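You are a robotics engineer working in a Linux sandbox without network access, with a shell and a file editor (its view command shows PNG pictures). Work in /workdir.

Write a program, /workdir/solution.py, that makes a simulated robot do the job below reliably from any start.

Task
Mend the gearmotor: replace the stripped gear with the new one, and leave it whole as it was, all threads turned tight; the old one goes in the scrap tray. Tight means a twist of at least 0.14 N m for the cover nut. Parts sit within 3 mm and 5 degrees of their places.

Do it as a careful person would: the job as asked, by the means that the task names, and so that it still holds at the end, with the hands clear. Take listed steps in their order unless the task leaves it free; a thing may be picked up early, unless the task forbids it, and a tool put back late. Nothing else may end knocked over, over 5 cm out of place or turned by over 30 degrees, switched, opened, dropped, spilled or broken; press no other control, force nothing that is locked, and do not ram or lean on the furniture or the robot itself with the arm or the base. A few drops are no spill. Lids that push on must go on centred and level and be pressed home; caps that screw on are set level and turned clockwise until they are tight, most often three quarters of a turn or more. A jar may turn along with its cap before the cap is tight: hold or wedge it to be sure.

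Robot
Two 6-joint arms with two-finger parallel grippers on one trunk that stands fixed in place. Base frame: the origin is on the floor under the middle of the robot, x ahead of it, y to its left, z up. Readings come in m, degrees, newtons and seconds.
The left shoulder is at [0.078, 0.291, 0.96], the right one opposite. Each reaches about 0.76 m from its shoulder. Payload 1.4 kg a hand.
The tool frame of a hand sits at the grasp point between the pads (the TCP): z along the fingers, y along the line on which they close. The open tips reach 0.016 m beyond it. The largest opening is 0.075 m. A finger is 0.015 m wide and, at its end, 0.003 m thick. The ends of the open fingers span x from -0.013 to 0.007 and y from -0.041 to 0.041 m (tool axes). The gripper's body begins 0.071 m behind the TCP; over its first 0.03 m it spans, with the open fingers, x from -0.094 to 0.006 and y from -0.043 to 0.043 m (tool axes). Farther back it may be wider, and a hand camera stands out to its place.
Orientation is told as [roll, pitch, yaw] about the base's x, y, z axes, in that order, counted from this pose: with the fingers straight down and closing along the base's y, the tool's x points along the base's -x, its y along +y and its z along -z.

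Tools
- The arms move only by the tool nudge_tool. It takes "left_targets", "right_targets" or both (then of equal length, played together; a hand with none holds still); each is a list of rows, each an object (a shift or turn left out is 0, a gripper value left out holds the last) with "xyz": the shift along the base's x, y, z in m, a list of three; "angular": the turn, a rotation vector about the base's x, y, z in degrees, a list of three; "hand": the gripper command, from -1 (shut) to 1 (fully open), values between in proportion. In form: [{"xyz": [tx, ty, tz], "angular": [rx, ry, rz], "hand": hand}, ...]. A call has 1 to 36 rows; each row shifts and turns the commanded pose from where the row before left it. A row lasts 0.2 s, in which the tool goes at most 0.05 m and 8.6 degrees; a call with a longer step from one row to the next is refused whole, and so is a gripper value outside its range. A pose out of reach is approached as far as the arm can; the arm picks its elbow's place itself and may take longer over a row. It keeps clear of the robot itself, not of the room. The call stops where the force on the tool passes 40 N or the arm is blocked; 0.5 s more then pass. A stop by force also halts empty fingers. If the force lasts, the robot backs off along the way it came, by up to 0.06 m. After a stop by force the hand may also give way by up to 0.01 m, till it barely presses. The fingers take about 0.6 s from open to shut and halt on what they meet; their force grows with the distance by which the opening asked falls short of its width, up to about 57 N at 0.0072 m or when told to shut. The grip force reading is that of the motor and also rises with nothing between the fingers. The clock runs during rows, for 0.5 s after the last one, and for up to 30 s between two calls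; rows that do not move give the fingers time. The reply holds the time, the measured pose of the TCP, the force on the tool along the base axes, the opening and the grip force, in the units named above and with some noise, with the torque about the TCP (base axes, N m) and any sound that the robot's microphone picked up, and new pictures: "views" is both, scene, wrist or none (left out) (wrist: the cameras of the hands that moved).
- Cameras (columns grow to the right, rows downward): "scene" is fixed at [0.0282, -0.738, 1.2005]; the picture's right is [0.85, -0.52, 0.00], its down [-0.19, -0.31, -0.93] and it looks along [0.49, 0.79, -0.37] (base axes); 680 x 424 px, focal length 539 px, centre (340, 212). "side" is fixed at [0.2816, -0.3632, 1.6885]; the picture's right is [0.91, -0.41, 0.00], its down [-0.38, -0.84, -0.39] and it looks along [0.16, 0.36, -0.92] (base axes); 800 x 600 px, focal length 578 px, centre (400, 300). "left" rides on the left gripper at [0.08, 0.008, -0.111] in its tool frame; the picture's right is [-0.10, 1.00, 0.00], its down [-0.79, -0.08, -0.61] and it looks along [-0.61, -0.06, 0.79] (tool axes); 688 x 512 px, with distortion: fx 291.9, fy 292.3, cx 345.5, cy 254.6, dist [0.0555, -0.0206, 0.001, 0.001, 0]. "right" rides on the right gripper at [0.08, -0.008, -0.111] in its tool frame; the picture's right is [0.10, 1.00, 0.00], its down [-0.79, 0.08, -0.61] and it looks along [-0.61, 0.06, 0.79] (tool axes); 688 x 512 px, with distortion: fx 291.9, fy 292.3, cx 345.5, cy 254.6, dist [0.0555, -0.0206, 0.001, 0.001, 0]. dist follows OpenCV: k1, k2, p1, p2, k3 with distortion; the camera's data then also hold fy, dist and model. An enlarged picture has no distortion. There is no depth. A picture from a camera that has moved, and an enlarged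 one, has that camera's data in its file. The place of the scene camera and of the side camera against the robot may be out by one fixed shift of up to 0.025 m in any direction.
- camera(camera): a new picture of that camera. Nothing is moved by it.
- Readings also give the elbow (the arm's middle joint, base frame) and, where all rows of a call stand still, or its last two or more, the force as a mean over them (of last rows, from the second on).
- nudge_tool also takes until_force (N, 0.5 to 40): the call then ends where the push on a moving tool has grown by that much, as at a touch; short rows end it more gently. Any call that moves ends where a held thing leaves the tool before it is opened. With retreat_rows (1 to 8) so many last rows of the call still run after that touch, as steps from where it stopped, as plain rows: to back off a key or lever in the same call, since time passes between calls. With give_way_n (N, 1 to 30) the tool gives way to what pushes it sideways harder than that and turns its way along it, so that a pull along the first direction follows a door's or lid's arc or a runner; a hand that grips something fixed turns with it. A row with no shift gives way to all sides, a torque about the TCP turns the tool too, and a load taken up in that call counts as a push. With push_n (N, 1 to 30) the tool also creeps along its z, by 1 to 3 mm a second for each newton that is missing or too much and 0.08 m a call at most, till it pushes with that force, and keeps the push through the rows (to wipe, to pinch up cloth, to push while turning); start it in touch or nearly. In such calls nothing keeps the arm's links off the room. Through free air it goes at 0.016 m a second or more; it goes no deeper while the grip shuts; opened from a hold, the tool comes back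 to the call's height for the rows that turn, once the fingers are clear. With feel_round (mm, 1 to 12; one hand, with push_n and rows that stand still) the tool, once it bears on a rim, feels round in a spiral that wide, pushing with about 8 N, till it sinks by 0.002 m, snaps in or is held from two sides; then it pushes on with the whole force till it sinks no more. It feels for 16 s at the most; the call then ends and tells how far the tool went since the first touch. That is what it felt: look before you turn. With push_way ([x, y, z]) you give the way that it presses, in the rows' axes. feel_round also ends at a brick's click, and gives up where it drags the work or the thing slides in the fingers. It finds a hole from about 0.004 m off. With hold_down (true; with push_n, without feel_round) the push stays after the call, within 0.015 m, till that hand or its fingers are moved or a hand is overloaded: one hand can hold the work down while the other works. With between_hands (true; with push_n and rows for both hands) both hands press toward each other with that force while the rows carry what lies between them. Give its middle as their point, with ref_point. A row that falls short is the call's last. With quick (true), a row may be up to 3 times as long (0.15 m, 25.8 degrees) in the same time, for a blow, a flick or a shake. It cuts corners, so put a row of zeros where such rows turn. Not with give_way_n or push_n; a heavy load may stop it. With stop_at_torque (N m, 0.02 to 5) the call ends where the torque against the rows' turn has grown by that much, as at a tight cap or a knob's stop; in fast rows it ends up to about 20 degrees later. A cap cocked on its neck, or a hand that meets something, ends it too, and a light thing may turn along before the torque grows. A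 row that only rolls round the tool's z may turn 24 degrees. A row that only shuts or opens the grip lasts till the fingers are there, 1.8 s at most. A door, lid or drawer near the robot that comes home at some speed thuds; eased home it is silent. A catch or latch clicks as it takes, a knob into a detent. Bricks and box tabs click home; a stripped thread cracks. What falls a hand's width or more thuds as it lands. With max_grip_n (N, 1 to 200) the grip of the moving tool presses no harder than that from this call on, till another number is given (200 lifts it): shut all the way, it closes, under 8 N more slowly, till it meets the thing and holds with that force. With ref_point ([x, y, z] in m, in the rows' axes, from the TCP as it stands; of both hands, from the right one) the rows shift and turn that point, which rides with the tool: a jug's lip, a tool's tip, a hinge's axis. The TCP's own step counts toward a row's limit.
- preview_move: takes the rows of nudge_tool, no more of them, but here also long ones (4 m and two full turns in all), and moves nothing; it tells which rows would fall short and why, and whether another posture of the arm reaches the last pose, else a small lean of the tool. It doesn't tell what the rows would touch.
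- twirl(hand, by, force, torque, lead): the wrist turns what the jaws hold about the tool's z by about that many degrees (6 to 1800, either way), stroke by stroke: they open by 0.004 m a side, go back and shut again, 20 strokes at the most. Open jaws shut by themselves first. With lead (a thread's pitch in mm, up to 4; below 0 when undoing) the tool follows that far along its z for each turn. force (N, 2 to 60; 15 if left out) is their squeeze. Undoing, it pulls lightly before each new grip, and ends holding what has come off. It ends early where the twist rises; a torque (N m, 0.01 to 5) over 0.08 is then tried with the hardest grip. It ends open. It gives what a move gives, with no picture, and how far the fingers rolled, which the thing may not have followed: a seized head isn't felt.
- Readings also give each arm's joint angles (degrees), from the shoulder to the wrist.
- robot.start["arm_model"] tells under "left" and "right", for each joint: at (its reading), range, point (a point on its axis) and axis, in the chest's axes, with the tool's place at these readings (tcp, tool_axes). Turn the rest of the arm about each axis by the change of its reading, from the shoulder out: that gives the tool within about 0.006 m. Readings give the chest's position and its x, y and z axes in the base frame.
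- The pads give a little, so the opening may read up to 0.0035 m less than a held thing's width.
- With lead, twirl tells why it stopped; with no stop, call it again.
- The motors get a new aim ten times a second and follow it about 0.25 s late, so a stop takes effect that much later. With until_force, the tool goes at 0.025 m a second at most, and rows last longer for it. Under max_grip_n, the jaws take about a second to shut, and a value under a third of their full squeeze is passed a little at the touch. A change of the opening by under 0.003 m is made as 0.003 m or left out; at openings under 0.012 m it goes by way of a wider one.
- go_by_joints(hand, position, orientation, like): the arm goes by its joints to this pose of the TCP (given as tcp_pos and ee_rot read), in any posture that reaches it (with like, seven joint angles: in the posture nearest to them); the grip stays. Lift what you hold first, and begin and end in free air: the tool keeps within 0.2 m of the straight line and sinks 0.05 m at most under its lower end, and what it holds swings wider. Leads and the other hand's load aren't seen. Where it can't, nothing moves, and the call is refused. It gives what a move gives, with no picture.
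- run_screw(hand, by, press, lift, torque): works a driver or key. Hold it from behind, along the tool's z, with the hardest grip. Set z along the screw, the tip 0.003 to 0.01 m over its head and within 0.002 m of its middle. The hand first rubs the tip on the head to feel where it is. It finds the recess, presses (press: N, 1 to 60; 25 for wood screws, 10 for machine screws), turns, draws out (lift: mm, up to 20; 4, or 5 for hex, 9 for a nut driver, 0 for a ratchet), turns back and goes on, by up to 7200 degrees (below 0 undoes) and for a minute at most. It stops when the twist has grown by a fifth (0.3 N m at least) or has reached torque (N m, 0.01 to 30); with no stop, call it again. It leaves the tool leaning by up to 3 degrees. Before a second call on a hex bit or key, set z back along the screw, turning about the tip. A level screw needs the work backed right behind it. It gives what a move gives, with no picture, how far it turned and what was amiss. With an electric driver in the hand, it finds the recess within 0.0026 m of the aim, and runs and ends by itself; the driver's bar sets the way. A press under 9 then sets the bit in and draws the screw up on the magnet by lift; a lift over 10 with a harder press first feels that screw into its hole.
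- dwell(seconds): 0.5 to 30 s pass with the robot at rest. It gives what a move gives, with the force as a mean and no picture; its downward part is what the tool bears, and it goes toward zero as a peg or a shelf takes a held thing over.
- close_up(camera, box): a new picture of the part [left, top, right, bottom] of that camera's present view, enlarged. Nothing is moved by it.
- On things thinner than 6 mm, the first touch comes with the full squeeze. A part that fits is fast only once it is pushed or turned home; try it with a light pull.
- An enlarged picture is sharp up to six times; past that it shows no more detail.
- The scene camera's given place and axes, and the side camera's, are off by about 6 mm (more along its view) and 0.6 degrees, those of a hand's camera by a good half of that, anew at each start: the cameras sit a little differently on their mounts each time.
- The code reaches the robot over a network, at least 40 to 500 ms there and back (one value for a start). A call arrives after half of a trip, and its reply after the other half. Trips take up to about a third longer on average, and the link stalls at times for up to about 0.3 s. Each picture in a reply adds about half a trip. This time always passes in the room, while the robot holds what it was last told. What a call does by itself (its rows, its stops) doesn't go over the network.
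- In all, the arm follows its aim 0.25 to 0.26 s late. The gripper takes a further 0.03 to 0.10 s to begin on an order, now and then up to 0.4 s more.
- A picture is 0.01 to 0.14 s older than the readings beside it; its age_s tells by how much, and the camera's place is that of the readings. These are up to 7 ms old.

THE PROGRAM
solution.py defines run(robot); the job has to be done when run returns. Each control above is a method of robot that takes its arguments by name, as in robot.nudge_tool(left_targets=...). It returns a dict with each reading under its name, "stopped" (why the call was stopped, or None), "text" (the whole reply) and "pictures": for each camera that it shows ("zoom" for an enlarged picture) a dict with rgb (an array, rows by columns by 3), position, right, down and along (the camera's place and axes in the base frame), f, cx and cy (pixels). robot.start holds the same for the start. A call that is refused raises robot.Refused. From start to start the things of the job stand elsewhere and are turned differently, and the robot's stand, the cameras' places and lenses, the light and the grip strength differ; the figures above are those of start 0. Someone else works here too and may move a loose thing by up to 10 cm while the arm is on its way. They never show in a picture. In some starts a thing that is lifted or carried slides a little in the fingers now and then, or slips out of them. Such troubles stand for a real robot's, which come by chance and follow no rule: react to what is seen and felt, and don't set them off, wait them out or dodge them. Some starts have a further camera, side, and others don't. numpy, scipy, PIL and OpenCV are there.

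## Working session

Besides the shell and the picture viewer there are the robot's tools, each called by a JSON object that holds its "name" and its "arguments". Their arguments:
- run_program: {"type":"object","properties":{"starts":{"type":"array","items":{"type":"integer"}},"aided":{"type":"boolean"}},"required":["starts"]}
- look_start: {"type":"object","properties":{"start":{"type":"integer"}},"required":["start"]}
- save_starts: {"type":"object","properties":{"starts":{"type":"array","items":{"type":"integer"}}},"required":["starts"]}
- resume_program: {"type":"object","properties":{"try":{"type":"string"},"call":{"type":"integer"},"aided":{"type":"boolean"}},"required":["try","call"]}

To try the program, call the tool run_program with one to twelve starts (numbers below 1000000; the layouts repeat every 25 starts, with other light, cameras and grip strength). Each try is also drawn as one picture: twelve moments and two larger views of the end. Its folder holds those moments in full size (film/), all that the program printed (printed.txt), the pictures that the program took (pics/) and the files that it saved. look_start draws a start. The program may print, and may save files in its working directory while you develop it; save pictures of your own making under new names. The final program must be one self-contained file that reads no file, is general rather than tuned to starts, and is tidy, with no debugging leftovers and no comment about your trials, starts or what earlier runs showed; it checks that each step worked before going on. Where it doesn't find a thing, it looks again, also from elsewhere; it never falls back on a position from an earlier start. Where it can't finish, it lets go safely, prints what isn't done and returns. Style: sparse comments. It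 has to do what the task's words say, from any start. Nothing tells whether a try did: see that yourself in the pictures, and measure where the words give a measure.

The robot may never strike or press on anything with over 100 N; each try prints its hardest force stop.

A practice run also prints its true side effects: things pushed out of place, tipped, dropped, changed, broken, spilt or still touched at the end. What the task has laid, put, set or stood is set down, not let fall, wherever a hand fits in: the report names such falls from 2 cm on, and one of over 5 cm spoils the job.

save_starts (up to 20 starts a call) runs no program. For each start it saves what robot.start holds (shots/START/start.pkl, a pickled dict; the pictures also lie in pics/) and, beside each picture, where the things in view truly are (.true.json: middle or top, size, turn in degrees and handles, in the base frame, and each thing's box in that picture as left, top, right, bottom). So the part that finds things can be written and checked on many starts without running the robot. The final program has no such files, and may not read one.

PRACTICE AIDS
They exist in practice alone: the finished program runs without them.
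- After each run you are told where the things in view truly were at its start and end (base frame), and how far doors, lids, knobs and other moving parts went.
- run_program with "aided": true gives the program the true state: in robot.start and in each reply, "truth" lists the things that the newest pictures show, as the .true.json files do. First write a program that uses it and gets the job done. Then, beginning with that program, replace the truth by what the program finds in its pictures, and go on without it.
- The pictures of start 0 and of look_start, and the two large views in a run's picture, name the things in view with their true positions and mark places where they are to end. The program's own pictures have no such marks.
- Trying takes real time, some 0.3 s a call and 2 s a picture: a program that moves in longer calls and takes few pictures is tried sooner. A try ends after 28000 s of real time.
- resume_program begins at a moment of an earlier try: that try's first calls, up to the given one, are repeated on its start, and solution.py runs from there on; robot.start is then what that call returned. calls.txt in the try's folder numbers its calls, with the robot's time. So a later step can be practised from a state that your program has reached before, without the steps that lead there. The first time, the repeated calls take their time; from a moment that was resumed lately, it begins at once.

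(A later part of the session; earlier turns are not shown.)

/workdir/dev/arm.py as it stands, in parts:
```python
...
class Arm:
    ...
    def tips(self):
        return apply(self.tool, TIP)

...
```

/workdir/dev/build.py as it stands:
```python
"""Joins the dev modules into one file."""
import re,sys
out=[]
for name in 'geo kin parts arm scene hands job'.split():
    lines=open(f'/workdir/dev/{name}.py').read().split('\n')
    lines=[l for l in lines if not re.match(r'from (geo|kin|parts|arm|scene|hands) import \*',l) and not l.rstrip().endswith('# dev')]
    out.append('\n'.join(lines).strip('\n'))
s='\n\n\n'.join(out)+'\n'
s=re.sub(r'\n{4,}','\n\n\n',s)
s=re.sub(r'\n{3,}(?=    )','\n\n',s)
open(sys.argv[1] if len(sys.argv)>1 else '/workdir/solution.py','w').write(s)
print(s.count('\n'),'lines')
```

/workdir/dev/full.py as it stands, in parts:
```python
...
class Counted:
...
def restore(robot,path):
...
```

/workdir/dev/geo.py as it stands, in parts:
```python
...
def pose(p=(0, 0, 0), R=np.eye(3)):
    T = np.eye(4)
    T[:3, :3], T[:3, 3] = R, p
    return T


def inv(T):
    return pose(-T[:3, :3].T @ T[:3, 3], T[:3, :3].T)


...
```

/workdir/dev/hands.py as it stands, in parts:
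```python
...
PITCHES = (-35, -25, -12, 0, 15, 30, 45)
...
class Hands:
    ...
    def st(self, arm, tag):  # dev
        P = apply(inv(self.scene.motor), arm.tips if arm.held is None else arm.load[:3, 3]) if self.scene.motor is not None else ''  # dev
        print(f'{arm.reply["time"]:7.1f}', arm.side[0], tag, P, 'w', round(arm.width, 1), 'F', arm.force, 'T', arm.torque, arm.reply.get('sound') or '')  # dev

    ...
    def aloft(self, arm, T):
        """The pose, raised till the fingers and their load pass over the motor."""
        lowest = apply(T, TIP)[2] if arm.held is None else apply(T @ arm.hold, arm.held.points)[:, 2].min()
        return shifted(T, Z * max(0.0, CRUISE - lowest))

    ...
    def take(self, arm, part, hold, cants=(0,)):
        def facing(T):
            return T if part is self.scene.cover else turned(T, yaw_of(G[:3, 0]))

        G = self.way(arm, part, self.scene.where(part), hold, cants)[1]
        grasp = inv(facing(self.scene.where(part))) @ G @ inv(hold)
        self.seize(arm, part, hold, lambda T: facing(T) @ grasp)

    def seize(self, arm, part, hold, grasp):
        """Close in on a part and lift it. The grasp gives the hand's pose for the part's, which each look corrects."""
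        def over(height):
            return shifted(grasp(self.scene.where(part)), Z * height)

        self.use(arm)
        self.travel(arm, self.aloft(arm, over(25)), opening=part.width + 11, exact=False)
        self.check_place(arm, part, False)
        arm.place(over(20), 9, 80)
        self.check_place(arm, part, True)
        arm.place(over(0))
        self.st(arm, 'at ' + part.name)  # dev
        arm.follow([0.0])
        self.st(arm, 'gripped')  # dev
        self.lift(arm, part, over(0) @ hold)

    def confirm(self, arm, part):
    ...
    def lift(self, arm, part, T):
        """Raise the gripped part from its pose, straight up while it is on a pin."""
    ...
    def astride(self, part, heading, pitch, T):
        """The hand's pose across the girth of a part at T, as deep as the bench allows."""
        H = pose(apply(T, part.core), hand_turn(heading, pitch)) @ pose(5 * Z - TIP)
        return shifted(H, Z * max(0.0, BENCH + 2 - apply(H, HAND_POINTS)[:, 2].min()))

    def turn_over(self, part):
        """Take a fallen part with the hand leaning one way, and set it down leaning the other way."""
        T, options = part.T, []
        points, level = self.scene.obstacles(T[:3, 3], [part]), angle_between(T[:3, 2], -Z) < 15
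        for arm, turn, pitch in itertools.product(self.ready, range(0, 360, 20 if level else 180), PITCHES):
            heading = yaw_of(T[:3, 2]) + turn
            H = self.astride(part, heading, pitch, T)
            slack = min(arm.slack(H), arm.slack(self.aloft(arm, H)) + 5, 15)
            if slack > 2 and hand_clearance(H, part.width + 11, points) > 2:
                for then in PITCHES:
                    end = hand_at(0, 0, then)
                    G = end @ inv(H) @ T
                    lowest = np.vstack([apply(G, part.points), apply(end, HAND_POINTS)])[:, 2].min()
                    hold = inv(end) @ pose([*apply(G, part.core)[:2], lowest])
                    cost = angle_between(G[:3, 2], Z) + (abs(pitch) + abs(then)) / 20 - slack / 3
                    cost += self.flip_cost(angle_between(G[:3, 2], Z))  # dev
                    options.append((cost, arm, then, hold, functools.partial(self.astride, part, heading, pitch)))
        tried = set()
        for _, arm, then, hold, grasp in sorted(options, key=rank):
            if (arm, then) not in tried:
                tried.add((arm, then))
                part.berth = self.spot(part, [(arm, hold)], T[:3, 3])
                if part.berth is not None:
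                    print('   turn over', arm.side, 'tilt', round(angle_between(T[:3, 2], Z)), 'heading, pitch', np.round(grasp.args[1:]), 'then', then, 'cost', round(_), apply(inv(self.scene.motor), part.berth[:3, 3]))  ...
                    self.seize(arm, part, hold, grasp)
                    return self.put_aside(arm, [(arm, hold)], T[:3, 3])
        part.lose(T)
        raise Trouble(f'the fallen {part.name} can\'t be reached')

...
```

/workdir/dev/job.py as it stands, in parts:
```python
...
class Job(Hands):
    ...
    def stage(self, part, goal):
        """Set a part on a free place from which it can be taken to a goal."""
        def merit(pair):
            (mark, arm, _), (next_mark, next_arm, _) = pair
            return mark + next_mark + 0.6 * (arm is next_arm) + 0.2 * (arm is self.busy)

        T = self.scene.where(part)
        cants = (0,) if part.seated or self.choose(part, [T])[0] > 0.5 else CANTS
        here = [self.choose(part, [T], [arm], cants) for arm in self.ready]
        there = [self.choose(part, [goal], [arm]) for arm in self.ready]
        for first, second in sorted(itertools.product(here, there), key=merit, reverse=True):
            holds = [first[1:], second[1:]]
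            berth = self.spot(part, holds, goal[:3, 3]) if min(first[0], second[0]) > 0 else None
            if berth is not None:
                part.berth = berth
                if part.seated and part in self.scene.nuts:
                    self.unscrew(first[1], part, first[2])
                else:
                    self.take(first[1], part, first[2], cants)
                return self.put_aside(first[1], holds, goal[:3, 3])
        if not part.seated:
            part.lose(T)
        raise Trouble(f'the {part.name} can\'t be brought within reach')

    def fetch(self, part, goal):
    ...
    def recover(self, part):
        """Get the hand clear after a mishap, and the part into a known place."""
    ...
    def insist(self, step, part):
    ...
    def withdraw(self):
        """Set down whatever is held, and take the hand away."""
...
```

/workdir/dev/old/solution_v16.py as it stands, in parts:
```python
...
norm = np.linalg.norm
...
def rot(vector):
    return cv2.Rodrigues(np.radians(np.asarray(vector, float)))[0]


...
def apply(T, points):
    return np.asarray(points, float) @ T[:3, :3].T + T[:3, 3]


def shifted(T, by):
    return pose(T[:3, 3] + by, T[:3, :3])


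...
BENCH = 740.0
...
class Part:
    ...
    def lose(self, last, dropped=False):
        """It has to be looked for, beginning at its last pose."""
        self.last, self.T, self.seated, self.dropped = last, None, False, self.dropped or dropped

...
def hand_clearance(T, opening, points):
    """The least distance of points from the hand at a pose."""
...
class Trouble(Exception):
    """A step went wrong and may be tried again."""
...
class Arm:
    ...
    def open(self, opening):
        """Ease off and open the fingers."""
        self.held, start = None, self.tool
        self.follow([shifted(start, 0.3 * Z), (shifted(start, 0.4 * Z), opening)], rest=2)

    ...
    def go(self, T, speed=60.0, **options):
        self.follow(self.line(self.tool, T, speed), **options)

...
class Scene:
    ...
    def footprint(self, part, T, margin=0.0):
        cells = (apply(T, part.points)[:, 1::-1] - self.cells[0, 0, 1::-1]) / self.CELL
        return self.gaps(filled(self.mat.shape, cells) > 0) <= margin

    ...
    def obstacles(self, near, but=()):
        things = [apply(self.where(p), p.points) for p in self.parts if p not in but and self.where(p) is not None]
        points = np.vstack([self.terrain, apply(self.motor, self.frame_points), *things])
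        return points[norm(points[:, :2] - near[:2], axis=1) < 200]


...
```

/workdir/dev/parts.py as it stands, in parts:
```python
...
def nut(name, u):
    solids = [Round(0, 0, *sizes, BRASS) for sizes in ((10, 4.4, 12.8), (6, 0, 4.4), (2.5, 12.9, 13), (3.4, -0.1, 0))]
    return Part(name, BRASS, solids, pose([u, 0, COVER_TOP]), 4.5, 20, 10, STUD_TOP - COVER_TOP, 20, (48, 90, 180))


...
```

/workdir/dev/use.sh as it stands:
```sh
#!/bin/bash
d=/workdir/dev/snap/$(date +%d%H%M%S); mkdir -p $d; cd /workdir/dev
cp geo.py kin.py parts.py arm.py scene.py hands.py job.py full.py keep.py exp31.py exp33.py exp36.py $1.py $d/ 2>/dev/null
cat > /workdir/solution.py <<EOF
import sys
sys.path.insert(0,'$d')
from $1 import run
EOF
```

View /tmp/m444.png

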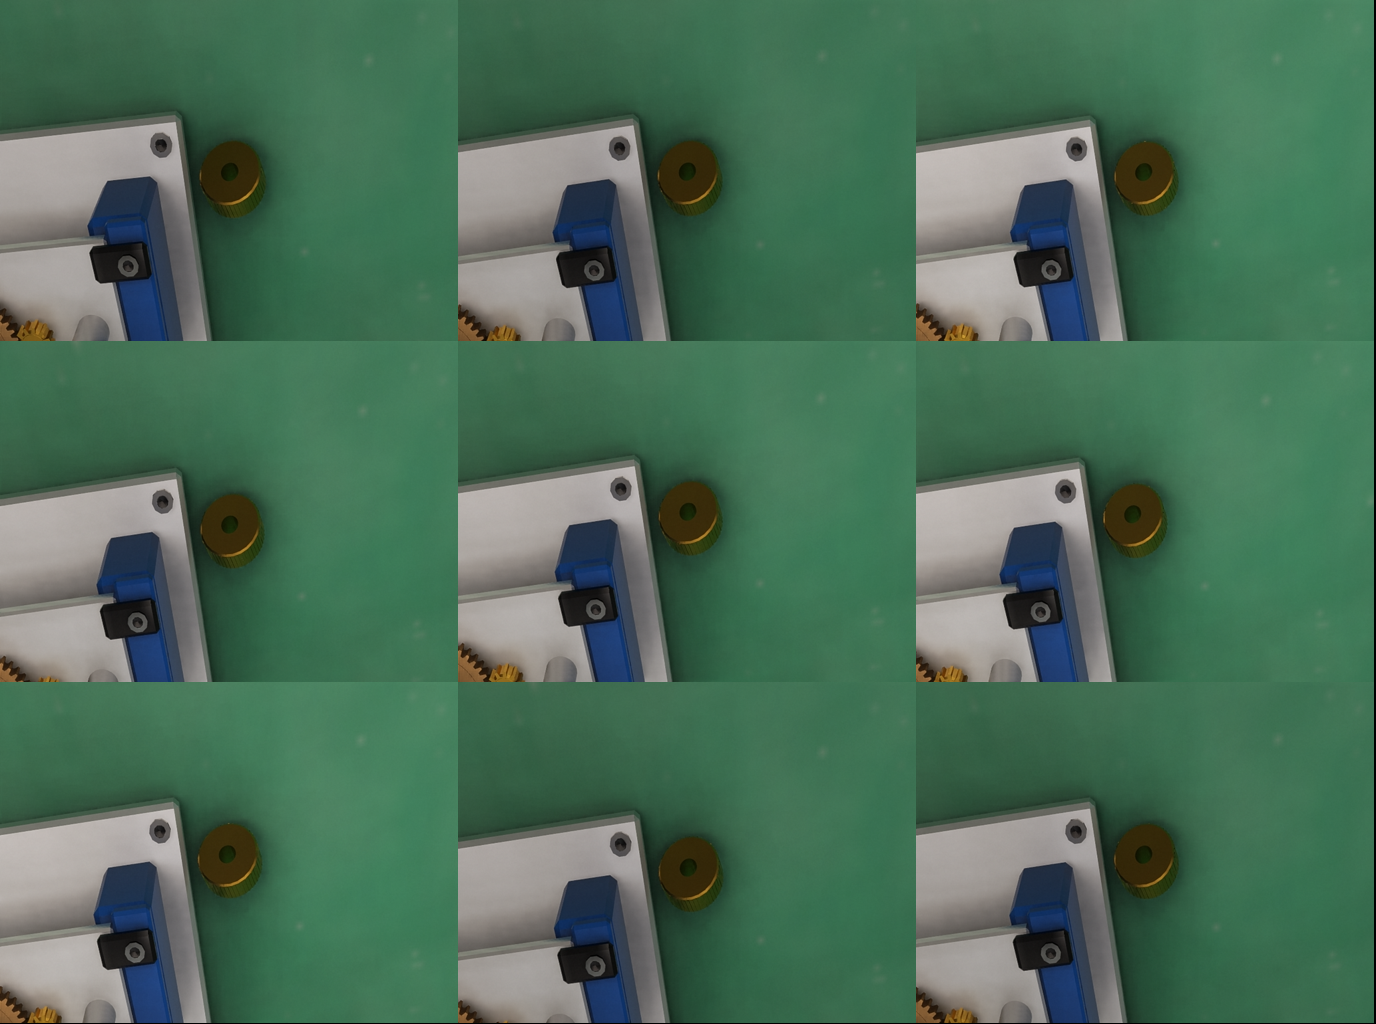

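```bash
cd /workdir && python dev/build.py /tmp/b16.py && cmp /tmp/b16.py dev/old/solution_v16.py && echo devmatches; cp dev/hands.py dev/old/hands_v16.py
python - <<'E'
p='/workdir/dev/hands.py'
s=open(p).read()
def rep(a,b):
    global s
    assert s.count(a)==1,(a,s.count(a))
    s=s.replace(a,b)
rep('''        self.seize(arm, part, hold, lambda T: facing(T) @ grasp)
''','''        self.lift(arm, part, self.seize(arm, part, lambda T: facing(T) @ grasp) @ hold)
''')
rep('''    def seize(self, arm, part, hold, grasp):
        """Close in on a part and lift it. The grasp gives the hand's pose for the part's, which each look corrects."""
''','''    def seize(self, arm, part, grasp):
        """Shut the hand on a part. The grasp gives the hand's pose for the part's, which each look corrects."""
''')
rep('''        self.lift(arm, part, over(0) @ hold)
''','''        return over(0)
''')
rep('''                    self.seize(arm, part, hold, grasp)
''','''                    self.lift(arm, part, self.seize(arm, part, grasp) @ hold)
''')
rep('''        part.lose(T)
        raise Trouble(f'the fallen {part.name} can\\'t be reached')
''','''        self.drag_out(part)

    def drag_out(self, part):
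        """Pinch a hemmed-in part wherever the fingers fit, and draw it along the bench into the open."""
        scene, T, options = self.scene, part.T, []
        points, core = scene.obstacles(T[:3, 3], [part]), apply(T, part.core)

        def room(way):
            bare = (scene.mat | scene.low)[scene.footprint(part, shifted(T, way), 6)].mean()
            return bare ** 3 * sum(norm((points - core - share * way)[:, :2], axis=1).min(initial=99) for share in (0.4, 1))

        way = max((rot(Z * azimuth) @ X * 40 for azimuth in range(0, 360, 20)), key=room)
        for arm, heading, pitch in itertools.product(self.ready, range(0, 360, 15), PITCHES):
            H = self.astride(part, heading, pitch, T)
            slack = min(arm.slack(H), arm.slack(shifted(H, way)), arm.slack(self.aloft(arm, H)) + 5, 15)
            if slack > 2:
                clear = min(8, *(hand_clearance(G, part.width + 11, points) for G in (H, shifted(H, way))))
                if clear > 1.5:
                    grasp = functools.partial(self.astride, part, heading, pitch)
                    options.append((slack / 15 + clear / 8 - abs(pitch) / 100, arm, grasp))
        if not options or apply(T, part.points)[:, 2].min() > BENCH + 12:
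            part.lose(T)
            raise Trouble(f'the fallen {part.name} can\\'t be reached')
        _, arm, grasp = max(options, key=rank)
        self.seize(arm, part, grasp)
        part.lose(shifted(part.T, way), True)
        arm.go(shifted(arm.tool, way + 2 * Z), 20)
        arm.open(part.width + 11)
        arm.go(shifted(arm.tool, 30 * Z))
''')
open(p,'w').write(s)
E
diff dev/old/hands_v16.py dev/hands.py | head -30; grep -n "seize(" dev/hands.py dev/job.py; sed -n 676,768p dev/old/solution_v16.py; sed -n 1078,1108p dev/old/solution_v16.py; cat dev/exp36.py dev/exp37.py dev/keep.py; grep -n "# dev" dev/hands.py | head -20
```

```text
1853 lines
devmatches
335c335
<         self.seize(arm, part, hold, lambda T: facing(T) @ grasp)
---
>         self.lift(arm, part, self.seize(arm, part, lambda T: facing(T) @ grasp) @ hold)
337,338c337,338
<     def seize(self, arm, part, hold, grasp):
<         """Close in on a part and lift it. The grasp gives the hand's pose for the part's, which each look corrects."""
---
>     def seize(self, arm, part, grasp):
>         """Shut the hand on a part. The grasp gives the hand's pose for the part's, which each look corrects."""
351c351
<         self.lift(arm, part, over(0) @ hold)
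---
>         return over(0)
438c438
<                     self.seize(arm, part, hold, grasp)
---
>                     self.lift(arm, part, self.seize(arm, part, grasp) @ hold)
440,441c440,468
<         part.lose(T)
<         raise Trouble(f'the fallen {part.name} can\'t be reached')
---
>         self.drag_out(part)
> 
>     def drag_out(self, part):
>         """Pinch a hemmed-in part wherever the fingers fit, and draw it along the bench into the open."""
>         scene, T, options = self.scene, part.T, []
>         points, core = scene.obstacles(T[:3, 3], [part]), apply(T, part.core)
> 
>         def room(way):
dev/hands.py:335:        self.lift(arm, part, self.seize(arm, part, lambda T: facing(T) @ grasp) @ hold)
dev/hands.py:337:    def seize(self, arm, part, grasp):
dev/hands.py:438:                    self.lift(arm, part, self.seize(arm, part, grasp) @ hold)
dev/hands.py:464:        self.seize(arm, part, grasp)
    def follow(self, steps, rest=1, **options):
        """One row for each step: a true pose, an opening, or both. The commands lead the joints by their friction."""
        rows, q, longest = [], self.q, 3 if options.get('quick') else 1
        for step in steps:
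            T, opening = step if isinstance(step, tuple) else (step, None) if np.ndim(step) else (None, step)
            row = {} if opening is None else {'hand': float(np.clip(opening / 37.5 - 1, -1, 1))}
            if T is None:
                rows.append(row)
                continue
            goal = self.joints_for(T)
            goal = np.clip(goal, *self.limits(goal))
            moves = np.abs(goal - q) > 0.06
            self.lead, q = moves * np.sign(goal - q) * FRICTION, np.where(moves, goal, q)
            T = self.chain.frames(q + self.lead)[0]
            shift, turn = (T[:3, 3] - self.command[:3, 3]) / 1000, turn_of(T[:3, :3] @ self.command[:3, :3].T)
            parts = int(max(norm(shift) / 0.049, norm(turn) / 8.55) / longest) + 1
            rows += [dict(row, xyz=(shift / parts).tolist(), angular=(turn / parts).tolist()) for _ in range(parts)]
            self.command = T
        rows += [{} for _ in range(rest)]
        for first in range(0, len(rows), 36):
            self.note(self.robot.nudge_tool(**{self.side + '_targets': rows[first:first + 36]}, **options))
            if 'as far as the arm can' in self.reply['text']:
                self.barred.append(q)
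            if self.reply['stopped'] or 'as far as the arm can' in self.reply['text']:
                self.command = self.reading.copy()
                raise Trouble(self.reply['stopped'] or f'the {self.side} arm fell short')
        if norm((self.command - self.reading)[:3, 3]) > 30:
            raise Trouble(f'the {self.side} arm is held back')
        if self.held is not None and not self.grips(self.held):
            raise Trouble(f'the {self.held.name} slipped out')

    def grips(self, part):
        return part.width - 3.5 < self.width < part.width + 2.5

    def open(self, opening):
        """Ease off and open the fingers."""
        self.held, start = None, self.tool
        self.follow([shifted(start, 0.3 * Z), (shifted(start, 0.4 * Z), opening)], rest=2)

    def trim(self, gain=0.3):
        """After a move through free air, take up what the joints lag beyond their friction."""
        command = self.chain.joints(self.command)
        excess = command - self.q - self.lead
        if norm(self.force) < 6:
            self.command = self.chain.frames(command - gain * excess)[0]

    def line(self, start, goal, speed):
        shift, turn = goal[:3, 3] - start[:3, 3], turn_of(goal[:3, :3] @ start[:3, :3].T)
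        count = int(max(norm(shift) / (0.2 * speed), norm(turn) / 6)) + 1
        return [pose(start[:3, 3] + shift * s, rot(turn * s) @ start[:3, :3]) for s in np.arange(1, count + 1) / count]

    def sweep(self, start, goal, speed):
        """A path by the joints that keeps the height between that of both ends."""
        q0, q1 = self.joints_for(start), self.joints_for(goal)
        count = int(max(norm(goal[:3, 3] - start[:3, 3]) / (0.2 * speed), np.abs(q1 - q0).max() / 7)) + 1
        steps = []
        for s in np.arange(1, count + 1) / count:
            s = 0.7 * s + 0.15 * (1 - np.cos(np.pi * s))
            steps.append(self.truth(q0 + s * (q1 - q0)))
            steps[-1][2, 3] = start[2, 3] + s * (goal[2, 3] - start[2, 3])
        return steps

    def go(self, T, speed=60.0, **options):
        self.follow(self.line(self.tool, T, speed), **options)

    def glide(self, T, height=4.0):
        """Steps onto a pose from a little over it. The hand turns about its load or its fingertips meanwhile,
        so that no joint sticks and each takes up its play on the same side every time."""
        goal, at = self.joints_for(T), apply(T, TIP if self.held is None else apply(self.hold, self.held.bore))

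        def off(turn, share):
            return pose(at + share * height * Z, rot(share * rot(Z * goal[0]) @ turn)) @ shifted(T, -at)

        def ease(turn):
            return np.abs(self.joints_for(off(turn, 1)) - goal).min() - 9 * (self.slack(off(turn, 1)) < 1)

        turn = max(np.array(list(itertools.product([1.5], (-1.6, -0.8, 0.8, 1.6), (-1.5, 1.5)))), key=ease)
        return [off(turn, share) for share in (1, 1, 0.6, 0.25, 0)]

    def miss(self, T):
        return apply(T, TIP) - self.tips

    def place(self, T, within=1.2, speed=50.0, tries=3):
        """Move through free air until the fingertips are at the pose."""
        for _ in range(tries):
            steps = self.glide(T)
            self.follow(self.line(self.tool, steps[0], speed) + steps[1:], rest=0)
            self.trim()
            if norm(self.miss(T) * [1, 1, 0.7]) < within:
                break

    # Seeing

    def lookout(self, arm, azimuth, reach=290.0, height=245.0, pitch=8.0):
        azimuth *= np.sign(arm.chain.base[1])
        return hand_at(arm.chain.base * [1, 1, 0] + rot(Z * azimuth) @ [reach, 0, BENCH + height], azimuth, pitch)

    def aloft(self, arm, T):
        """The pose, raised till the fingers and their load pass over the motor."""
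        lowest = apply(T, TIP)[2] if arm.held is None else apply(T @ arm.hold, arm.held.points)[:, 2].min()
        return shifted(T, Z * max(0.0, CRUISE - lowest))

    def use(self, arm):
        """Only one arm is at work; the other one waits at its last lookout."""
        if self.busy not in (None, arm):
            self.travel(self.busy, self.lookout(self.busy, *LOOKOUTS[-1]), 200, exact=False)
        self.busy = arm

    def travel(self, arm, T, speed=150.0, opening=None, exact=True):
        """Go up, over and down to a pose."""
        start, (T, *last) = arm.tool, arm.glide(T) if exact else [T]
        if norm((T - start)[:2, 3]) < 8 and norm(turn_of(T[:3, :3] @ start[:3, :3].T)) < 8:
            steps = arm.line(start, T, speed / 2)
        else:
            up, over = self.aloft(arm, start), self.aloft(arm, T)
            steps = arm.line(start, up, speed / 2) + [up] * int(up[2, 3] > start[2, 3] + 5) + arm.sweep(up, over, speed)
            if over[2, 3] > T[2, 3] + 1:
                steps += [over] + arm.line(over, T, speed / 2)
        if opening is not None:
            steps[len(steps) // 2] = (steps[len(steps) // 2], opening)
        arm.follow(steps + last, rest=int(not exact))
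        arm.trim()

    # Choosing how to hold
from exp31 import *
def true_of(h,arm,name='gear cover plate'):
    for cam in (arm.side,'scene'):
        r=h.robot.camera(camera=cam); t=r.get('truth') or []
        t=t['things'] if isinstance(t,dict) else t
        n=[x for x in t if x['name']==name]
        if n: return n[0]
class Probe(Job):
    def shot(self,*a): pass
    def mount(self,arm):
        part,scene=arm.held,self.scene
        G,entry=self.way(arm,part,scene.motor@part.home,arm.hold)[1],part.entry
        def at(height,aside=0.0,turn=0.0): return shifted(G,Z*height+aside)@pose(part.bore,rot(Z*turn))@pose(-part.bore)@inv(arm.hold)
        def say(tag,truth=False):
            L=inv(G)@arm.load
            t=true_of(self,arm) if truth else None
            print('RES',tag,'bore',apply(L,part.bore)-part.bore,'far',apply(L,-POST*X)+POST*X,'turn',turn_of(L[:3,:3]),'F',arm.force,'T',arm.torque,t and {k:t[k] for k in t if k not in('name','box')},flush=True)
        print('RES motor',scene.motor[:3,3],yaw_of(scene.motor[:3,0]),'hold',untwist(arm.hold))
        self.travel(arm,at(entry+65),exact=False); scene.fix(arm,[arm.look()]); say('high',True)
        self.travel(arm,at(entry+11)); self.check_hold(arm,False); say('over',True)
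        print('RES hold',untwist(arm.hold))
        steps=arm.glide(at(entry-0.5),4.5)
        arm.follow(arm.line(arm.tool,steps[0],50)+steps[1:]+[at(entry-3),at(entry-5),at(entry-7)]); say('pushed',True)
        level=STUD_TOP-POST_TOP-4
        arm.follow(arm.line(arm.tool,at(level),20)+[at(level)]); say('pressed',True)
        arm.look(apply(G,-POST*X+13*Z),6); arm.look()
        for turn in np.r_[0.5:4.1:0.5,3.5:-4.1:-0.5,-3.5:0.1:0.5]:
            arm.follow([at(level,0,turn)]); say(f'turn {turn:.1f}')
            if turn%2==0: arm.look(apply(G,-POST*X+13*Z),6)
        say('end',True)
def run(robot):
    robot=Counted(robot); h=restore(robot,'055_start361/state13.pkl'); h.__class__=Probe
    try: h.refit(h.scene.cover)
    except Exception: traceback.print_exc(file=__import__('sys').stdout)
    print('\n'*3+'.'*1500)
from exp36 import *
import sys
class Done(Exception): pass
class Inject(Job):
    def shot(self,*a): pass
    def check_hold(self,arm,pushed=False):
        arm.hold=self.base
        Job.check_hold(self,arm,pushed); self.base=arm.hold
        u,v,yaw=self.inj; b=arm.held.bore
        arm.hold=arm.hold@pose(b)@inv(pose([u,v,0],rot(Z*yaw)))@pose(-b)
    def st(self,arm,tag):
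        if tag.startswith(('pushed','spiral','waggle')): self.out.append(tag.replace('waggle ','').replace('9.7 by ',''))
        if tag.startswith('pushed') and len(self.out)==1:
            t=true_of(self,arm); self.out.append(str(np.round(1000*(np.array(t['centre'])-[.51,.18,.841])))+f" {t['yaw']}")
def run(robot):
    robot=Counted(robot); h=restore(robot,'055_start361/state13.pkl'); h.__class__=Inject; sc=h.scene; part=sc.cover; h.out=[]
    try:
        arm,_=h.fetch(part,sc.motor@part.home); h.base=arm.hold
        def stop(*a): raise Done
        arm.open=stop
        for inj in INJ:
            h.inj=inj; h.out=[]; arm.hold=h.base
            try: h.mount(arm)
            except Done: res='ok'
            except Trouble as t: res=str(t)
            part.seated=False
            print('RES',inj,res,'|',' ; '.join(h.out),flush=True)
            arm.hold=h.base; arm.go(h.aloft(arm,shifted(arm.tool,20*Z)),30)
            if False: print('RES bare',sc.still_bare(arm,h.hover(arm,pose([425,205,BENCH],sc.motor[:3,:3])),sc.footprint(part,pose([425,205,BENCH],sc.motor[:3,:3]),8)))
    except Exception: traceback.print_exc(file=sys.stdout)
    print('\n'*3+'.'*1500)
INJ=[(1.5,0,0),(0,1.5,0),(0,0,-1.2),(1.5,-1.5,-1),(-2.5,1.5,-1),(2,1,1),(0,0,-1.5)]
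import os,pickle,copy,cv2
N=[0]
def keep_shot(h,arm,tag,views):
    os.makedirs('shots',exist_ok=True); print('   shot',N[0],tag); small={}
    for v in views:
        if id(v) not in small:
            w=small[id(v)]=copy.copy(v); w.image=None; w.rgb=cv2.imencode('.png',v.rgb,[cv2.IMWRITE_PNG_COMPRESSION,1])[1]
    pickle.dump(dict(tag=tag,views=[small[id(v)] for v in views],eye=arm.eye(),camera=arm.camera,motor=h.scene.motor,held=arm.held and arm.held.name,hold=arm.hold,tool=arm.tool,side=arm.side,
        parts={p.name:(p.seated,h.scene.where(p)) for p in h.scene.parts}),open(f'shots/{N[0]}.pkl','wb')); N[0]+=1
23:    def st(self, arm, tag):  # dev
24:        P = apply(inv(self.scene.motor), arm.tips if arm.held is None else arm.load[:3, 3]) if self.scene.motor is not None else ''  # dev
25:        print(f'{arm.reply["time"]:7.1f}', arm.side[0], tag, P, 'w', round(arm.width, 1), 'F', arm.force, 'T', arm.torque, arm.reply.get('sound') or '')  # dev
113:        print('   choose', part.name, ' '.join(f'{a.side[0]}{angle_between(h[2, :3], -Z):.0f}:{m:.2f}' for m, a, h in options if m > -0.3))  # dev
155:        self.shot(arm, ('held ' if arm.held is part else 'over ') + part.name, views)  # dev
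158:    def shot(self, arm, tag, views):  # dev
159:        keep_shot(self, arm, tag, views)  # dev
194:        print('   seat', round(mark, 2), round(part.rise, 1))  # dev
246:        self.shot(arm, 'search new gear', [view, view])  # dev
284:        print('   found', part.name, apply(inv(self.scene.motor), T[:3, 3]), 'tilt', round(angle_between(T[:3, 2], Z), 1))  # dev
300:            print('   anchor', arm.side, arm.anchored, arm.camera[:3, 3])  # dev
309:                print('   anchor', arm.side, arm.anchored)  # dev
318:        print('motor', scene.motor[:3, 3], yaw_of(scene.motor[:3, 0]))  # dev
348:        self.st(arm, 'at ' + part.name)  # dev
350:        self.st(arm, 'gripped')  # dev
369:            self.st(arm, 'drawn')  # dev
377:        self.shot(arm, 'hover ' + arm.held.name, [view, view])  # dev
387:            self.st(arm, f'down {depth}')  # dev
429:                    cost += self.flip_cost(angle_between(G[:3, 2], Z))  # dev
437:                    print('   turn over', arm.side, 'tilt', round(angle_between(T[:3, 2], Z)), 'heading, pitch', np.round(grasp.args[1:]), 'then', then, 'cost', round(_), apply(inv(self.scene.motor), part.berth[:3, 3]))  # dev
```

```bash
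cd /workdir && cat > dev/exp38.py <<'E'
import full
def run(robot): full.run(robot,last=0)
E
cat dev/exp34.py; echo ----; cat dev/exp33.py | head -30; echo ----; cat dev/exp32.py | head -30; bash dev/use.sh exp38; cat solution.py; cd dev && python -c "import full"
```

```text
from exp31 import *
class Logged(Job):
    def shot(self,*a): pass
    def nip(self,arm,nut,hold,low,high):
        def creep(heading):
            arm.follow([self.at_nut(nut,hold,heading+left,nut.rise) for left in (2.5,0)],rest=2); return arm.torque[2]
        for k in range(2):
            arm.open(NUT_OPENING); arm.follow(self.arc(arm,nut,hold,high,nut.rise),quick=True,rest=0)
            idle=np.mean([creep(high-step) for step in (5,10,15)]); out=[f'start {true_nut(self,arm,nut)}']
            arm.follow([0.0],rest=0)
            for heading in np.arange(high-20,max(low,high-105)-1,-5):
                t=creep(heading)-idle; s=arm.reply.get('sound'); out.append(f'{t:.2f}@{true_nut(self,arm,nut):.0f}/{arm.width:.1f}'+(f'!{s}' if s else ''))
            print('RES',nut.name,'pitch',round(angle_between(hold[2,:3],-Z)),f'idle {idle:.2f} dz {-arm.miss(self.at_nut(nut,hold,heading,nut.rise))[2]:.1f} grip',arm.reply[arm.side+'_grasp_force'],*out,flush=True)
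        return [1,1]
    def best(self,part,T):
        mark,arm,hold=self.choose(part,[T])
        if self.steep and part is self.scene.nuts[0]:
            hold=[x for x in self.holds(part) if self.mark(arm,part,T,x,(0,))>0][self.steep]
        return arm,hold
def run(robot):
    s=int(re.search(r'start(\d+)',os.getcwd()).group(1))
    robot=Counted(robot); h=Logged(robot); h.steep=0
    try:
        h.survey(); sc=h.scene
        for b in sc.nuts:
            turn(h,b,1,45)
            arm,hold=h.best(b,sc.motor@b.home)
            low,high=h.circle(arm,b,hold,25,()); arm.place(h.at_nut(b,hold,low,0)); b.rise=0.1
            for _ in range(5):
                h.regrip(arm,b,hold,low); arm.follow(h.arc(arm,b,hold,high,b.rise,THREAD),quick=True,rest=0); b.rise+=THREAD*(high-low)/360
                h.st(arm,f'rise {b.rise:.2f}')
            arm.open(NUT_OPENING); arm.go(shifted(arm.tool,25*Z))
        h.steep=(0,-1,-2)[s%3]
        for b in sc.nuts: h.insist(h.fasten,b)
        h.steep=0
        for b in sc.nuts: turn(h,b,1,60)
        print('DONE')
    except Exception: traceback.print_exc(file=__import__('sys').stdout)
    print('\n'*3+'.'*1500)
----
from exp31 import *
class Logged(Job):
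    def shot(self,*a): pass
    def check_seat(self,arm,part):
        Job.check_seat(self,arm,part)
        if part in self.scene.nuts: print('RES left',part.name,'at',true_nut(self,arm,part))
    def circle(self,arm,nut,*a):
        r=Job.circle(self,arm,nut,*a)
        if nut.seated: print('RES met',nut.name,'at',true_nut(self,arm,nut))
        return r
def run(robot):
    robot=Counted(robot); h=Logged(robot)
    try:
        h.prepare()
        for k,step in enumerate(h.plan()):
            dump(h,f'state{k}.pkl'); print(f'STEP {k} call {robot.n}',flush=True)
            h.insist(*step)
        print('RES done')
        for nut in h.scene.nuts: turn(h,nut,1,45)
        print('DONE')
    except Exception: traceback.print_exc(file=__import__('sys').stdout)
    try: h.withdraw()
    except Exception: traceback.print_exc(file=__import__('sys').stdout)
    print('\n'*3+'.'*1500)
----
from exp31 import *
def run(robot):
    try:
        h=begin(robot); sc=h.scene; a,b=sc.nuts
        for nut in 3*sc.nuts: h.insist(h.fasten,nut)
        print('RES after second pass',a.tight,b.tight)
        for _ in range(10): h.robot.dwell(seconds=30)
        print('RES waited 300 s')
        turn(h,a,-1,70,0.22)
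        arm,hold=h.best(b,sc.motor@b.home)
        low,high=h.circle(arm,b,hold,25,(1,0)); arm.place(h.at_nut(b,hold,low,0))
        for _ in range(2):
            h.regrip(arm,b,hold,low); arm.follow(h.arc(arm,b,hold,high,b.rise,THREAD),quick=True,rest=0); b.rise+=THREAD*(high-low)/360
        arm.open(NUT_OPENING); arm.go(shifted(arm.tool,25*Z)); b.tight=False
        print('RES second undone')
        turn(h,a,-1,70,0.22)
        h.insist(h.fasten,b)
        print('RES second done again')
        turn(h,a,-1,70,0.22)
        turn(h,b,-1,110,0.9)
        print('DONE')
    except Exception: traceback.print_exc(file=__import__('sys').stdout)
    print('\n'*3+'.'*1500)
import sys
sys.path.insert(0,'/workdir/dev/snap/29183723')
from exp38 import run
```

{"name": "run_program", "arguments": {"starts": [444], "aided": true}}

```text
start 444: the program ran to its end; ended at 172 s after 93 calls; force stops 0; side effects: none; picture: runs/066_start444/film.png
truly, at the start (base frame, m): new gear middle [0.436, 0.145, 0.747], turned -44.0 degrees; black gear middle [0.51, 0.161, 0.807], turned -90.0 degrees; blue gear middle [0.51, 0.135, 0.814], turned -90.0 degrees; gold gear middle [0.51, 0.108, 0.821], turned -90.0 degrees; output gear middle [0.51, 0.079, 0.839], turned -90.0 degrees; gear cover plate middle [0.51, 0.13, 0.841], turned -90.0 degrees; cover nut middle [0.51, 0.228, 0.845], turned -90.0 degrees; cover nut middle [0.51, 0.032, 0.845], turned -90.0 degrees; stripped gear middle [0.51, 0.187, 0.8], turned -90.0 degrees; scrap tray top [0.551, -0.093, 0.744], turned -51.0 degrees; scrap tray middle [0.551, -0.093, 0.757], turned -51.0 degrees
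truly, at the end (base frame, m): new gear middle [0.436, 0.145, 0.747], turned -44.0 degrees; black gear middle [0.51, 0.161, 0.807], turned -90.0 degrees; blue gear middle [0.51, 0.135, 0.814], turned -90.0 degrees; gold gear middle [0.51, 0.108, 0.821], turned -90.0 degrees; output gear middle [0.51, 0.079, 0.839], turned -90.0 degrees; gear cover plate middle [0.51, 0.13, 0.841], turned -90.0 degrees; cover nut middle [0.497, 0.307, 0.746], turned -157.0 degrees; cover nut middle [0.51, 0.032, 0.845], turned -90.0 degrees; stripped gear middle [0.51, 0.187, 0.8], turned -90.0 degrees; scrap tray top [0.551, -0.093, 0.744], turned -51.0 degrees
 2.44 [-99.55   1.23 106.4 ] w 18.5 F [-2.9  0.5  0.7] T [-0.01  0.   -0.07] 
  119.9 l rise 2.93 [-99.76   1.43 106.5 ] w 18.5 F [1.  0.3 0.1] T [ 0.07  0.23 -0.06] 
  127.3 l rise 3.42 [-101.62    1.36  106.69] w 18.9 F [-3.1  1.   0.3] T [ 0.09  0.08 -0.08] 
  134.8 l rise 3.91 [-99.93   1.53 108.55] w 18.9 F [-0.9  1.3  0.4] T [ 0.06  0.12 -0.04] 
  142.3 l rise 4.40 [-100.11    0.91  107.53] w 18.5 F [-0.3  0.7 -0.2] T [ 0.05  0.2  -0.06] 
  143.5 l pulled, rose by 1.0 [-100.64    0.49  108.52] w 18.5 F [-0.5  1.6 -7.7] T [-0.08  0.01 -0.04] 
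  151.8 l rise 4.80 [-99.94   1.18 108.95] w 18.5 F [-0.4 -1.1  0.1] T [ 0.01  0.02 -0.03] 
  153.0 l pulled, rose by 12.8 [-99.13   0.17 121.72] w 18.5 F [ 0.2 -0.4 -0.2] T [ 0.03 -0.01 -0.04] 
   fix left True  0.85 maha 1.9 dtool [-2.15 -0.68  0.7 ] [-0.07  0.38 -0.04] [ 2. 40. 72. 60. 88.  1.]
   shot 2 hover first nut
   bare 1.0 0 of 69
  164.2 l down 5 [-177.74  -11.27   -1.23] w 18.5 F [-1.2  0.   1.4] T [ 0.05 -0.01  0.02] 
DONE



............................................................................................................................................................................................................................................................................................................................................................................................................................................................................................................................................................................................................................................................................................................................................................................................................................................................................................................................................................................................................................................................................................................................................................................................................................................................................................................................................................................................................................................................................................................................................................
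```

```bash
cd /workdir && cp dev/old/solution_v16.py solution.py; d=$(ls -d runs/*start444 | tail -1); echo $d; grep -v "^\.\.\.\|^$" $d/printed.txt | tail -50 | cut -c1-220
```

```text
runs/066_start444
   sight new gear met 0.4 d [ -3.64  -0.26  -1.18  -0.44 -10.66   0.03]
   sight new gear met 0.42 d [-2.06 -1.56 -0.25  2.38 -5.08  0.04]
   sight new gear met 0.42 d [ 1.27 -1.39 -0.15 -1.81 -3.57  0.  ]
   sight new gear met 0.43 d [ 1.4   1.48 -0.79 -4.27 -4.31  0.01]
   colour 0.71
   sight new gear met 0.64 d [  4.88  -1.77   0.94 -14.5   18.23  -0.02]
   sight new gear met 0.77 d [ -0.26  -1.18  -0.81 -15.14  -0.7    0.  ]
   sight new gear met 0.78 d [ 0.62  0.02  0.11 -0.35 13.56  0.  ]
   sight new gear met 0.76 d [  0.59   0.23  -0.95   9.35 -14.92   0.  ]
   sight new gear met 0.8 d [ 0.34  0.14  0.02 -1.27 20.89 -0.01]
   sight new gear met 0.77 d [ -0.07  -0.39  -0.23 -10.78  33.75   0.03]
   sight new gear met 0.77 d [-0.45 -0.54 -0.44 -6.92 12.37 -0.01]
   colour 0.78
   sight new gear met 0.27 d [ -4.65 -11.65   0.73   4.52  -2.14  -0.  ]
   sight new gear met 0.24 d [-1.74  2.19 -1.26 -4.87 -2.06 -0.  ]
   sight new gear met 0.18 d [-1.68  0.47 -0.84 -0.95 -0.78 -0.  ]
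   sight new gear met 0.14 d [-2.45 -1.06 -0.99  2.36 -4.5   0.01]
   sight new gear met 0.14 d [-1.48 -2.11 -0.41  4.18 -1.24 -0.  ]
   sight new gear met 0.27 d [-1.09 -0.19  0.12  1.58 -1.33  0.  ]
   sight new gear met 0.35 d [ -4.38  -2.64   1.79   7.81 -13.41   0.01]
   colour 0.8
   found new gear [-16.69 -75.4   -0.21] tilt 0.2
   choose cover l0:1.41 l10:1.15 l20:1.60 l30:1.55 l40:1.50
STEP 0 call 50 real 79
== remove first nut at 51.7
   choose first nut l0:0.30 l10:1.65 l20:1.35 l30:1.05 l40:0.80
   choose first nut 
   choose first nut l0:0.30 l10:1.65 l20:1.35 l30:1.05 l40:0.80
   choose first nut 
   fix left True  0.87 maha 2.3 dtool [-0.31 -1.68 -1.26] [ 0.07  0.32 -0.06] [-8. 44. 65. 62. 88. -0.]
   fix left True  0.87 maha 3.5 dtool [ 1.85 -0.26  0.46] [-0.03 -0.9   0.15] [  -7.   45.   63.   76.   99. -110.]
   fix left True  0.87 maha 4.5 dtool [0.87 2.65 0.75] [ 0.37 -0.46  0.05] [ -9.  46.  61.  78.  79. 108.]
   stroke left 10 -118 102
   82.3 l rise 0.49 [-103.79    1.34  104.94] w 18.9 F [2.5 0.1 0.2] T [ 0.1   0.09 -0.04] 
   89.8 l rise 0.98 [-99.77   1.27 105.89] w 18.5 F [-1.4  1.  -0.3] T [ 0.01  0.19 -0.08] 
   97.3 l rise 1.47 [-100.12    1.33  105.68] w 18.5 F [-1.5  0.1 -0.1] T [ 0.06  0.15 -0.04] 
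  104.7 l rise 1.96 [-99.78   1.12 106.11] w 18.9 F [ 0.3  1.5 -0.2] T [ 0.05  0.3  -0.09] 
  112.4 l rise 2.44 [-99.55   1.23 106.4 ] w 18.5 F [-2.9  0.5  0.7] T [-0.01  0.   -0.07] 
  119.9 l rise 2.93 [-99.76   1.43 106.5 ] w 18.5 F [1.  0.3 0.1] T [ 0.07  0.23 -0.06] 
  127.3 l rise 3.42 [-101.62    1.36  106.69] w 18.9 F [-3.1  1.   0.3] T [ 0.09  0.08 -0.08] 
  134.8 l rise 3.91 [-99.93   1.53 108.55] w 18.9 F [-0.9  1.3  0.4] T [ 0.06  0.12 -0.04] 
  142.3 l rise 4.40 [-100.11    0.91  107.53] w 18.5 F [-0.3  0.7 -0.2] T [ 0.05  0.2  -0.06] 
  143.5 l pulled, rose by 1.0 [-100.64    0.49  108.52] w 18.5 F [-0.5  1.6 -7.7] T [-0.08  0.01 -0.04] 
  151.8 l rise 4.80 [-99.94   1.18 108.95] w 18.5 F [-0.4 -1.1  0.1] T [ 0.01  0.02 -0.03] 
  153.0 l pulled, rose by 12.8 [-99.13   0.17 121.72] w 18.5 F [ 0.2 -0.4 -0.2] T [ 0.03 -0.01 -0.04] 
   fix left True  0.85 maha 1.9 dtool [-2.15 -0.68  0.7 ] [-0.07  0.38 -0.04] [ 2. 40. 72. 60. 88.  1.]
   shot 2 hover first nut
   bare 1.0 0 of 69
  164.2 l down 5 [-177.74  -11.27   -1.23] w 18.5 F [-1.2  0.   1.4] T [ 0.05 -0.01  0.02] 
DONE
```

```bash
cd /workdir && cat > dev/exp39.py <<'E'
from full import *
def run(robot):
    robot=Counted(robot); h=restore(robot,'066_start444/state0.pkl'); sc=h.scene; nut=sc.nuts[0]
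    arm=h.busy=[a for a in h.arms if a.side=='left'][0]; arm.command=arm.reading.copy(); arm.held=None
    print('RES',robot.start['stopped'],arm.tips,arm.width)
    nut.lose(pose([*arm.tips[:2],BENCH]),True); nut.berth=None
    real=h.drag_out
    def logged(part):
        print('RES drag from',apply(inv(sc.motor),part.T[:3,3]),flush=True); real(part); h.st(arm,'RES dragged')
    h.drag_out=logged
    try:
        h.recover(nut); h.insist(h.remove,nut); print('RES DONE',nut.square,nut.fallen)
    except Exception: traceback.print_exc(file=__import__('sys').stdout)
    try: h.withdraw()
    except Exception: traceback.print_exc(file=__import__('sys').stdout)
    print('\n'*3+'.'*1500)
E
bash dev/use.sh exp39; cd dev && python -c "import exp39"
```

```text
(no output)
```

{"name": "resume_program", "arguments": {"try": "065_start444", "call": 86}}

```text
start 444: the program ran to its end; ended at 253 s after 55 calls; force stops 0; side effects: none; picture: runs/067_start444/film.png
truly, at the start (base frame, m): new gear middle [0.436, 0.145, 0.747], turned -44.0 degrees; black gear middle [0.51, 0.161, 0.807], turned -90.0 degrees; blue gear middle [0.51, 0.135, 0.814], turned -90.0 degrees; gold gear middle [0.51, 0.108, 0.821], turned -90.0 degrees; output gear middle [0.51, 0.079, 0.839], turned -90.0 degrees; gear cover plate middle [0.51, 0.13, 0.841], turned -90.0 degrees; cover nut middle [0.51, 0.228, 0.845], turned -90.0 degrees; cover nut middle [0.51, 0.032, 0.845], turned -90.0 degrees; stripped gear middle [0.51, 0.187, 0.8], turned -90.0 degrees; scrap tray top [0.551, -0.093, 0.744], turned -51.0 degrees; scrap tray middle [0.551, -0.093, 0.757], turned -51.0 degrees
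truly, at the end (base frame, m): new gear middle [0.436, 0.145, 0.747], turned -44.0 degrees; black gear middle [0.51, 0.161, 0.807], turned -90.0 degrees; blue gear middle [0.51, 0.135, 0.814], turned -90.0 degrees; gold gear middle [0.51, 0.108, 0.821], turned -90.0 degrees; output gear middle [0.51, 0.079, 0.839], turned -90.0 degrees; gear cover plate middle [0.51, 0.13, 0.841], turned -90.0 degrees; cover nut middle [0.506, 0.318, 0.746], turned -54.0 degrees; cover nut middle [0.51, 0.032, 0.845], turned -90.0 degrees; stripped gear middle [0.51, 0.187, 0.8], turned -90.0 degrees; scrap tray top [0.551, -0.093, 0.744], turned -51.0 degrees
0.  ]
   sight first nut met 0.31 d [ 1.73  0.01  1.78 17.1  -2.44  0.  ]
   sight first nut met 0.42 d [-0.05 -0.26  2.39  7.8  12.22 -0.03]
   sight first nut met 0.37 d [ 0.27 -0.43  2.69  8.75 12.29  0.02]
   sight first nut met 0.3 d [ 1.13  0.35  1.54  9.84 -0.39 -0.01]
   sight first nut met 0.29 d [ 1.56 -1.32  1.52 -9.68 18.53 -0.01]
   sight first nut met 0.57 d [ -0.01   0.58   1.99  26.82 -23.59   0.01]
   sight first nut met 0.48 d [-0.19  0.8   1.48 27.94 -3.38  0.06]
   sight first nut met 0.57 d [-0.74  2.63  0.26 21.33  8.05  0.03]
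   sight first nut met 0.59 d [-1.81  0.8   0.29  8.45 19.26 -0.1 ]
   sight first nut met 0.57 d [-2.53 -0.96  0.5  -6.29 23.65 -0.06]
   sight first nut met 0.61 d [ -0.74   0.34   2.07 -19.51  26.97   0.02]
   sight first nut met 0.29 d [-0.03 -1.76  1.06 25.07 -2.99  0.01]
   sight first nut met 0.57 d [  0.12   0.06   0.82 -14.03  14.43  -0.01]
   colour 0.85
   found first nut [-189.81   -5.06    1.07] tilt 1.2
RES DONE True False



............................................................................................................................................................................................................................................................................................................................................................................................................................................................................................................................................................................................................................................................................................................................................................................................................................................................................................................................................................................................................................................................................................................................................................................................................................................................................................................................................................................................................................................................................................................................................................
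```

```bash
cd /workdir && cp dev/old/solution_v16.py solution.py; d=$(ls -d runs/*start444* | tail -1); echo $d; grep -v "^\.\.\.\|^$\|sight\|colour\|shot\|fix " $d/printed.txt | tail -60 | cut -c1-220
```

```text
runs/067_start444
RES stopped in row 15 (left hand): the held thing left the tool; the commanded pose is now the measured one [492.29 297.16 873.25] 0.0
   found first nut [-146.35  -21.65    4.45] tilt 44.8
== remove first nut at 165.4
RES drag from [-146.35  -21.65    4.45]
  183.5 l at first nut [-144.92  -26.27    5.48] w 31.1 F [0.3 0.  0.2] T [0.   0.03 0.01] 
  184.7 l gripped [-145.03  -26.1     5.43] w 18.9 F [-1.   0.2  0.4] T [ 0.01 -0.02  0.01] 
  190.8 l RES dragged [-183.67  -20.93   35.75] w 30.7 F [ 0.9 -0.4 -1. ] T [ 0.   -0.01  0.02] 
   found first nut [-187.25  -15.19    9.2 ] tilt 51.2
   turn over left tilt 51 heading, pitch [10. 15.] then -35 cost -1 [-189.95  -11.23    0.  ]
  218.0 l at first nut [-183.63  -21.38    8.93] w 30.7 F [-1.  0.  1.] T [ 0.05 -0.02  0.03] 
  219.2 l gripped [-183.63  -21.11    8.7 ] w 18.5 F [-0.7 -0.1 -0.2] T [ 0.03 -0.01  0.05] 
   bare 0.0 0 of 69
  232.7 l down 5 [-189.35   -6.46    4.96] w 18.5 F [-1.8 -1.5  2.8] T [ 0.02  0.02 -0.02] 
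   found first nut [-189.81   -5.06    1.07] tilt 1.2
RES DONE True False
```

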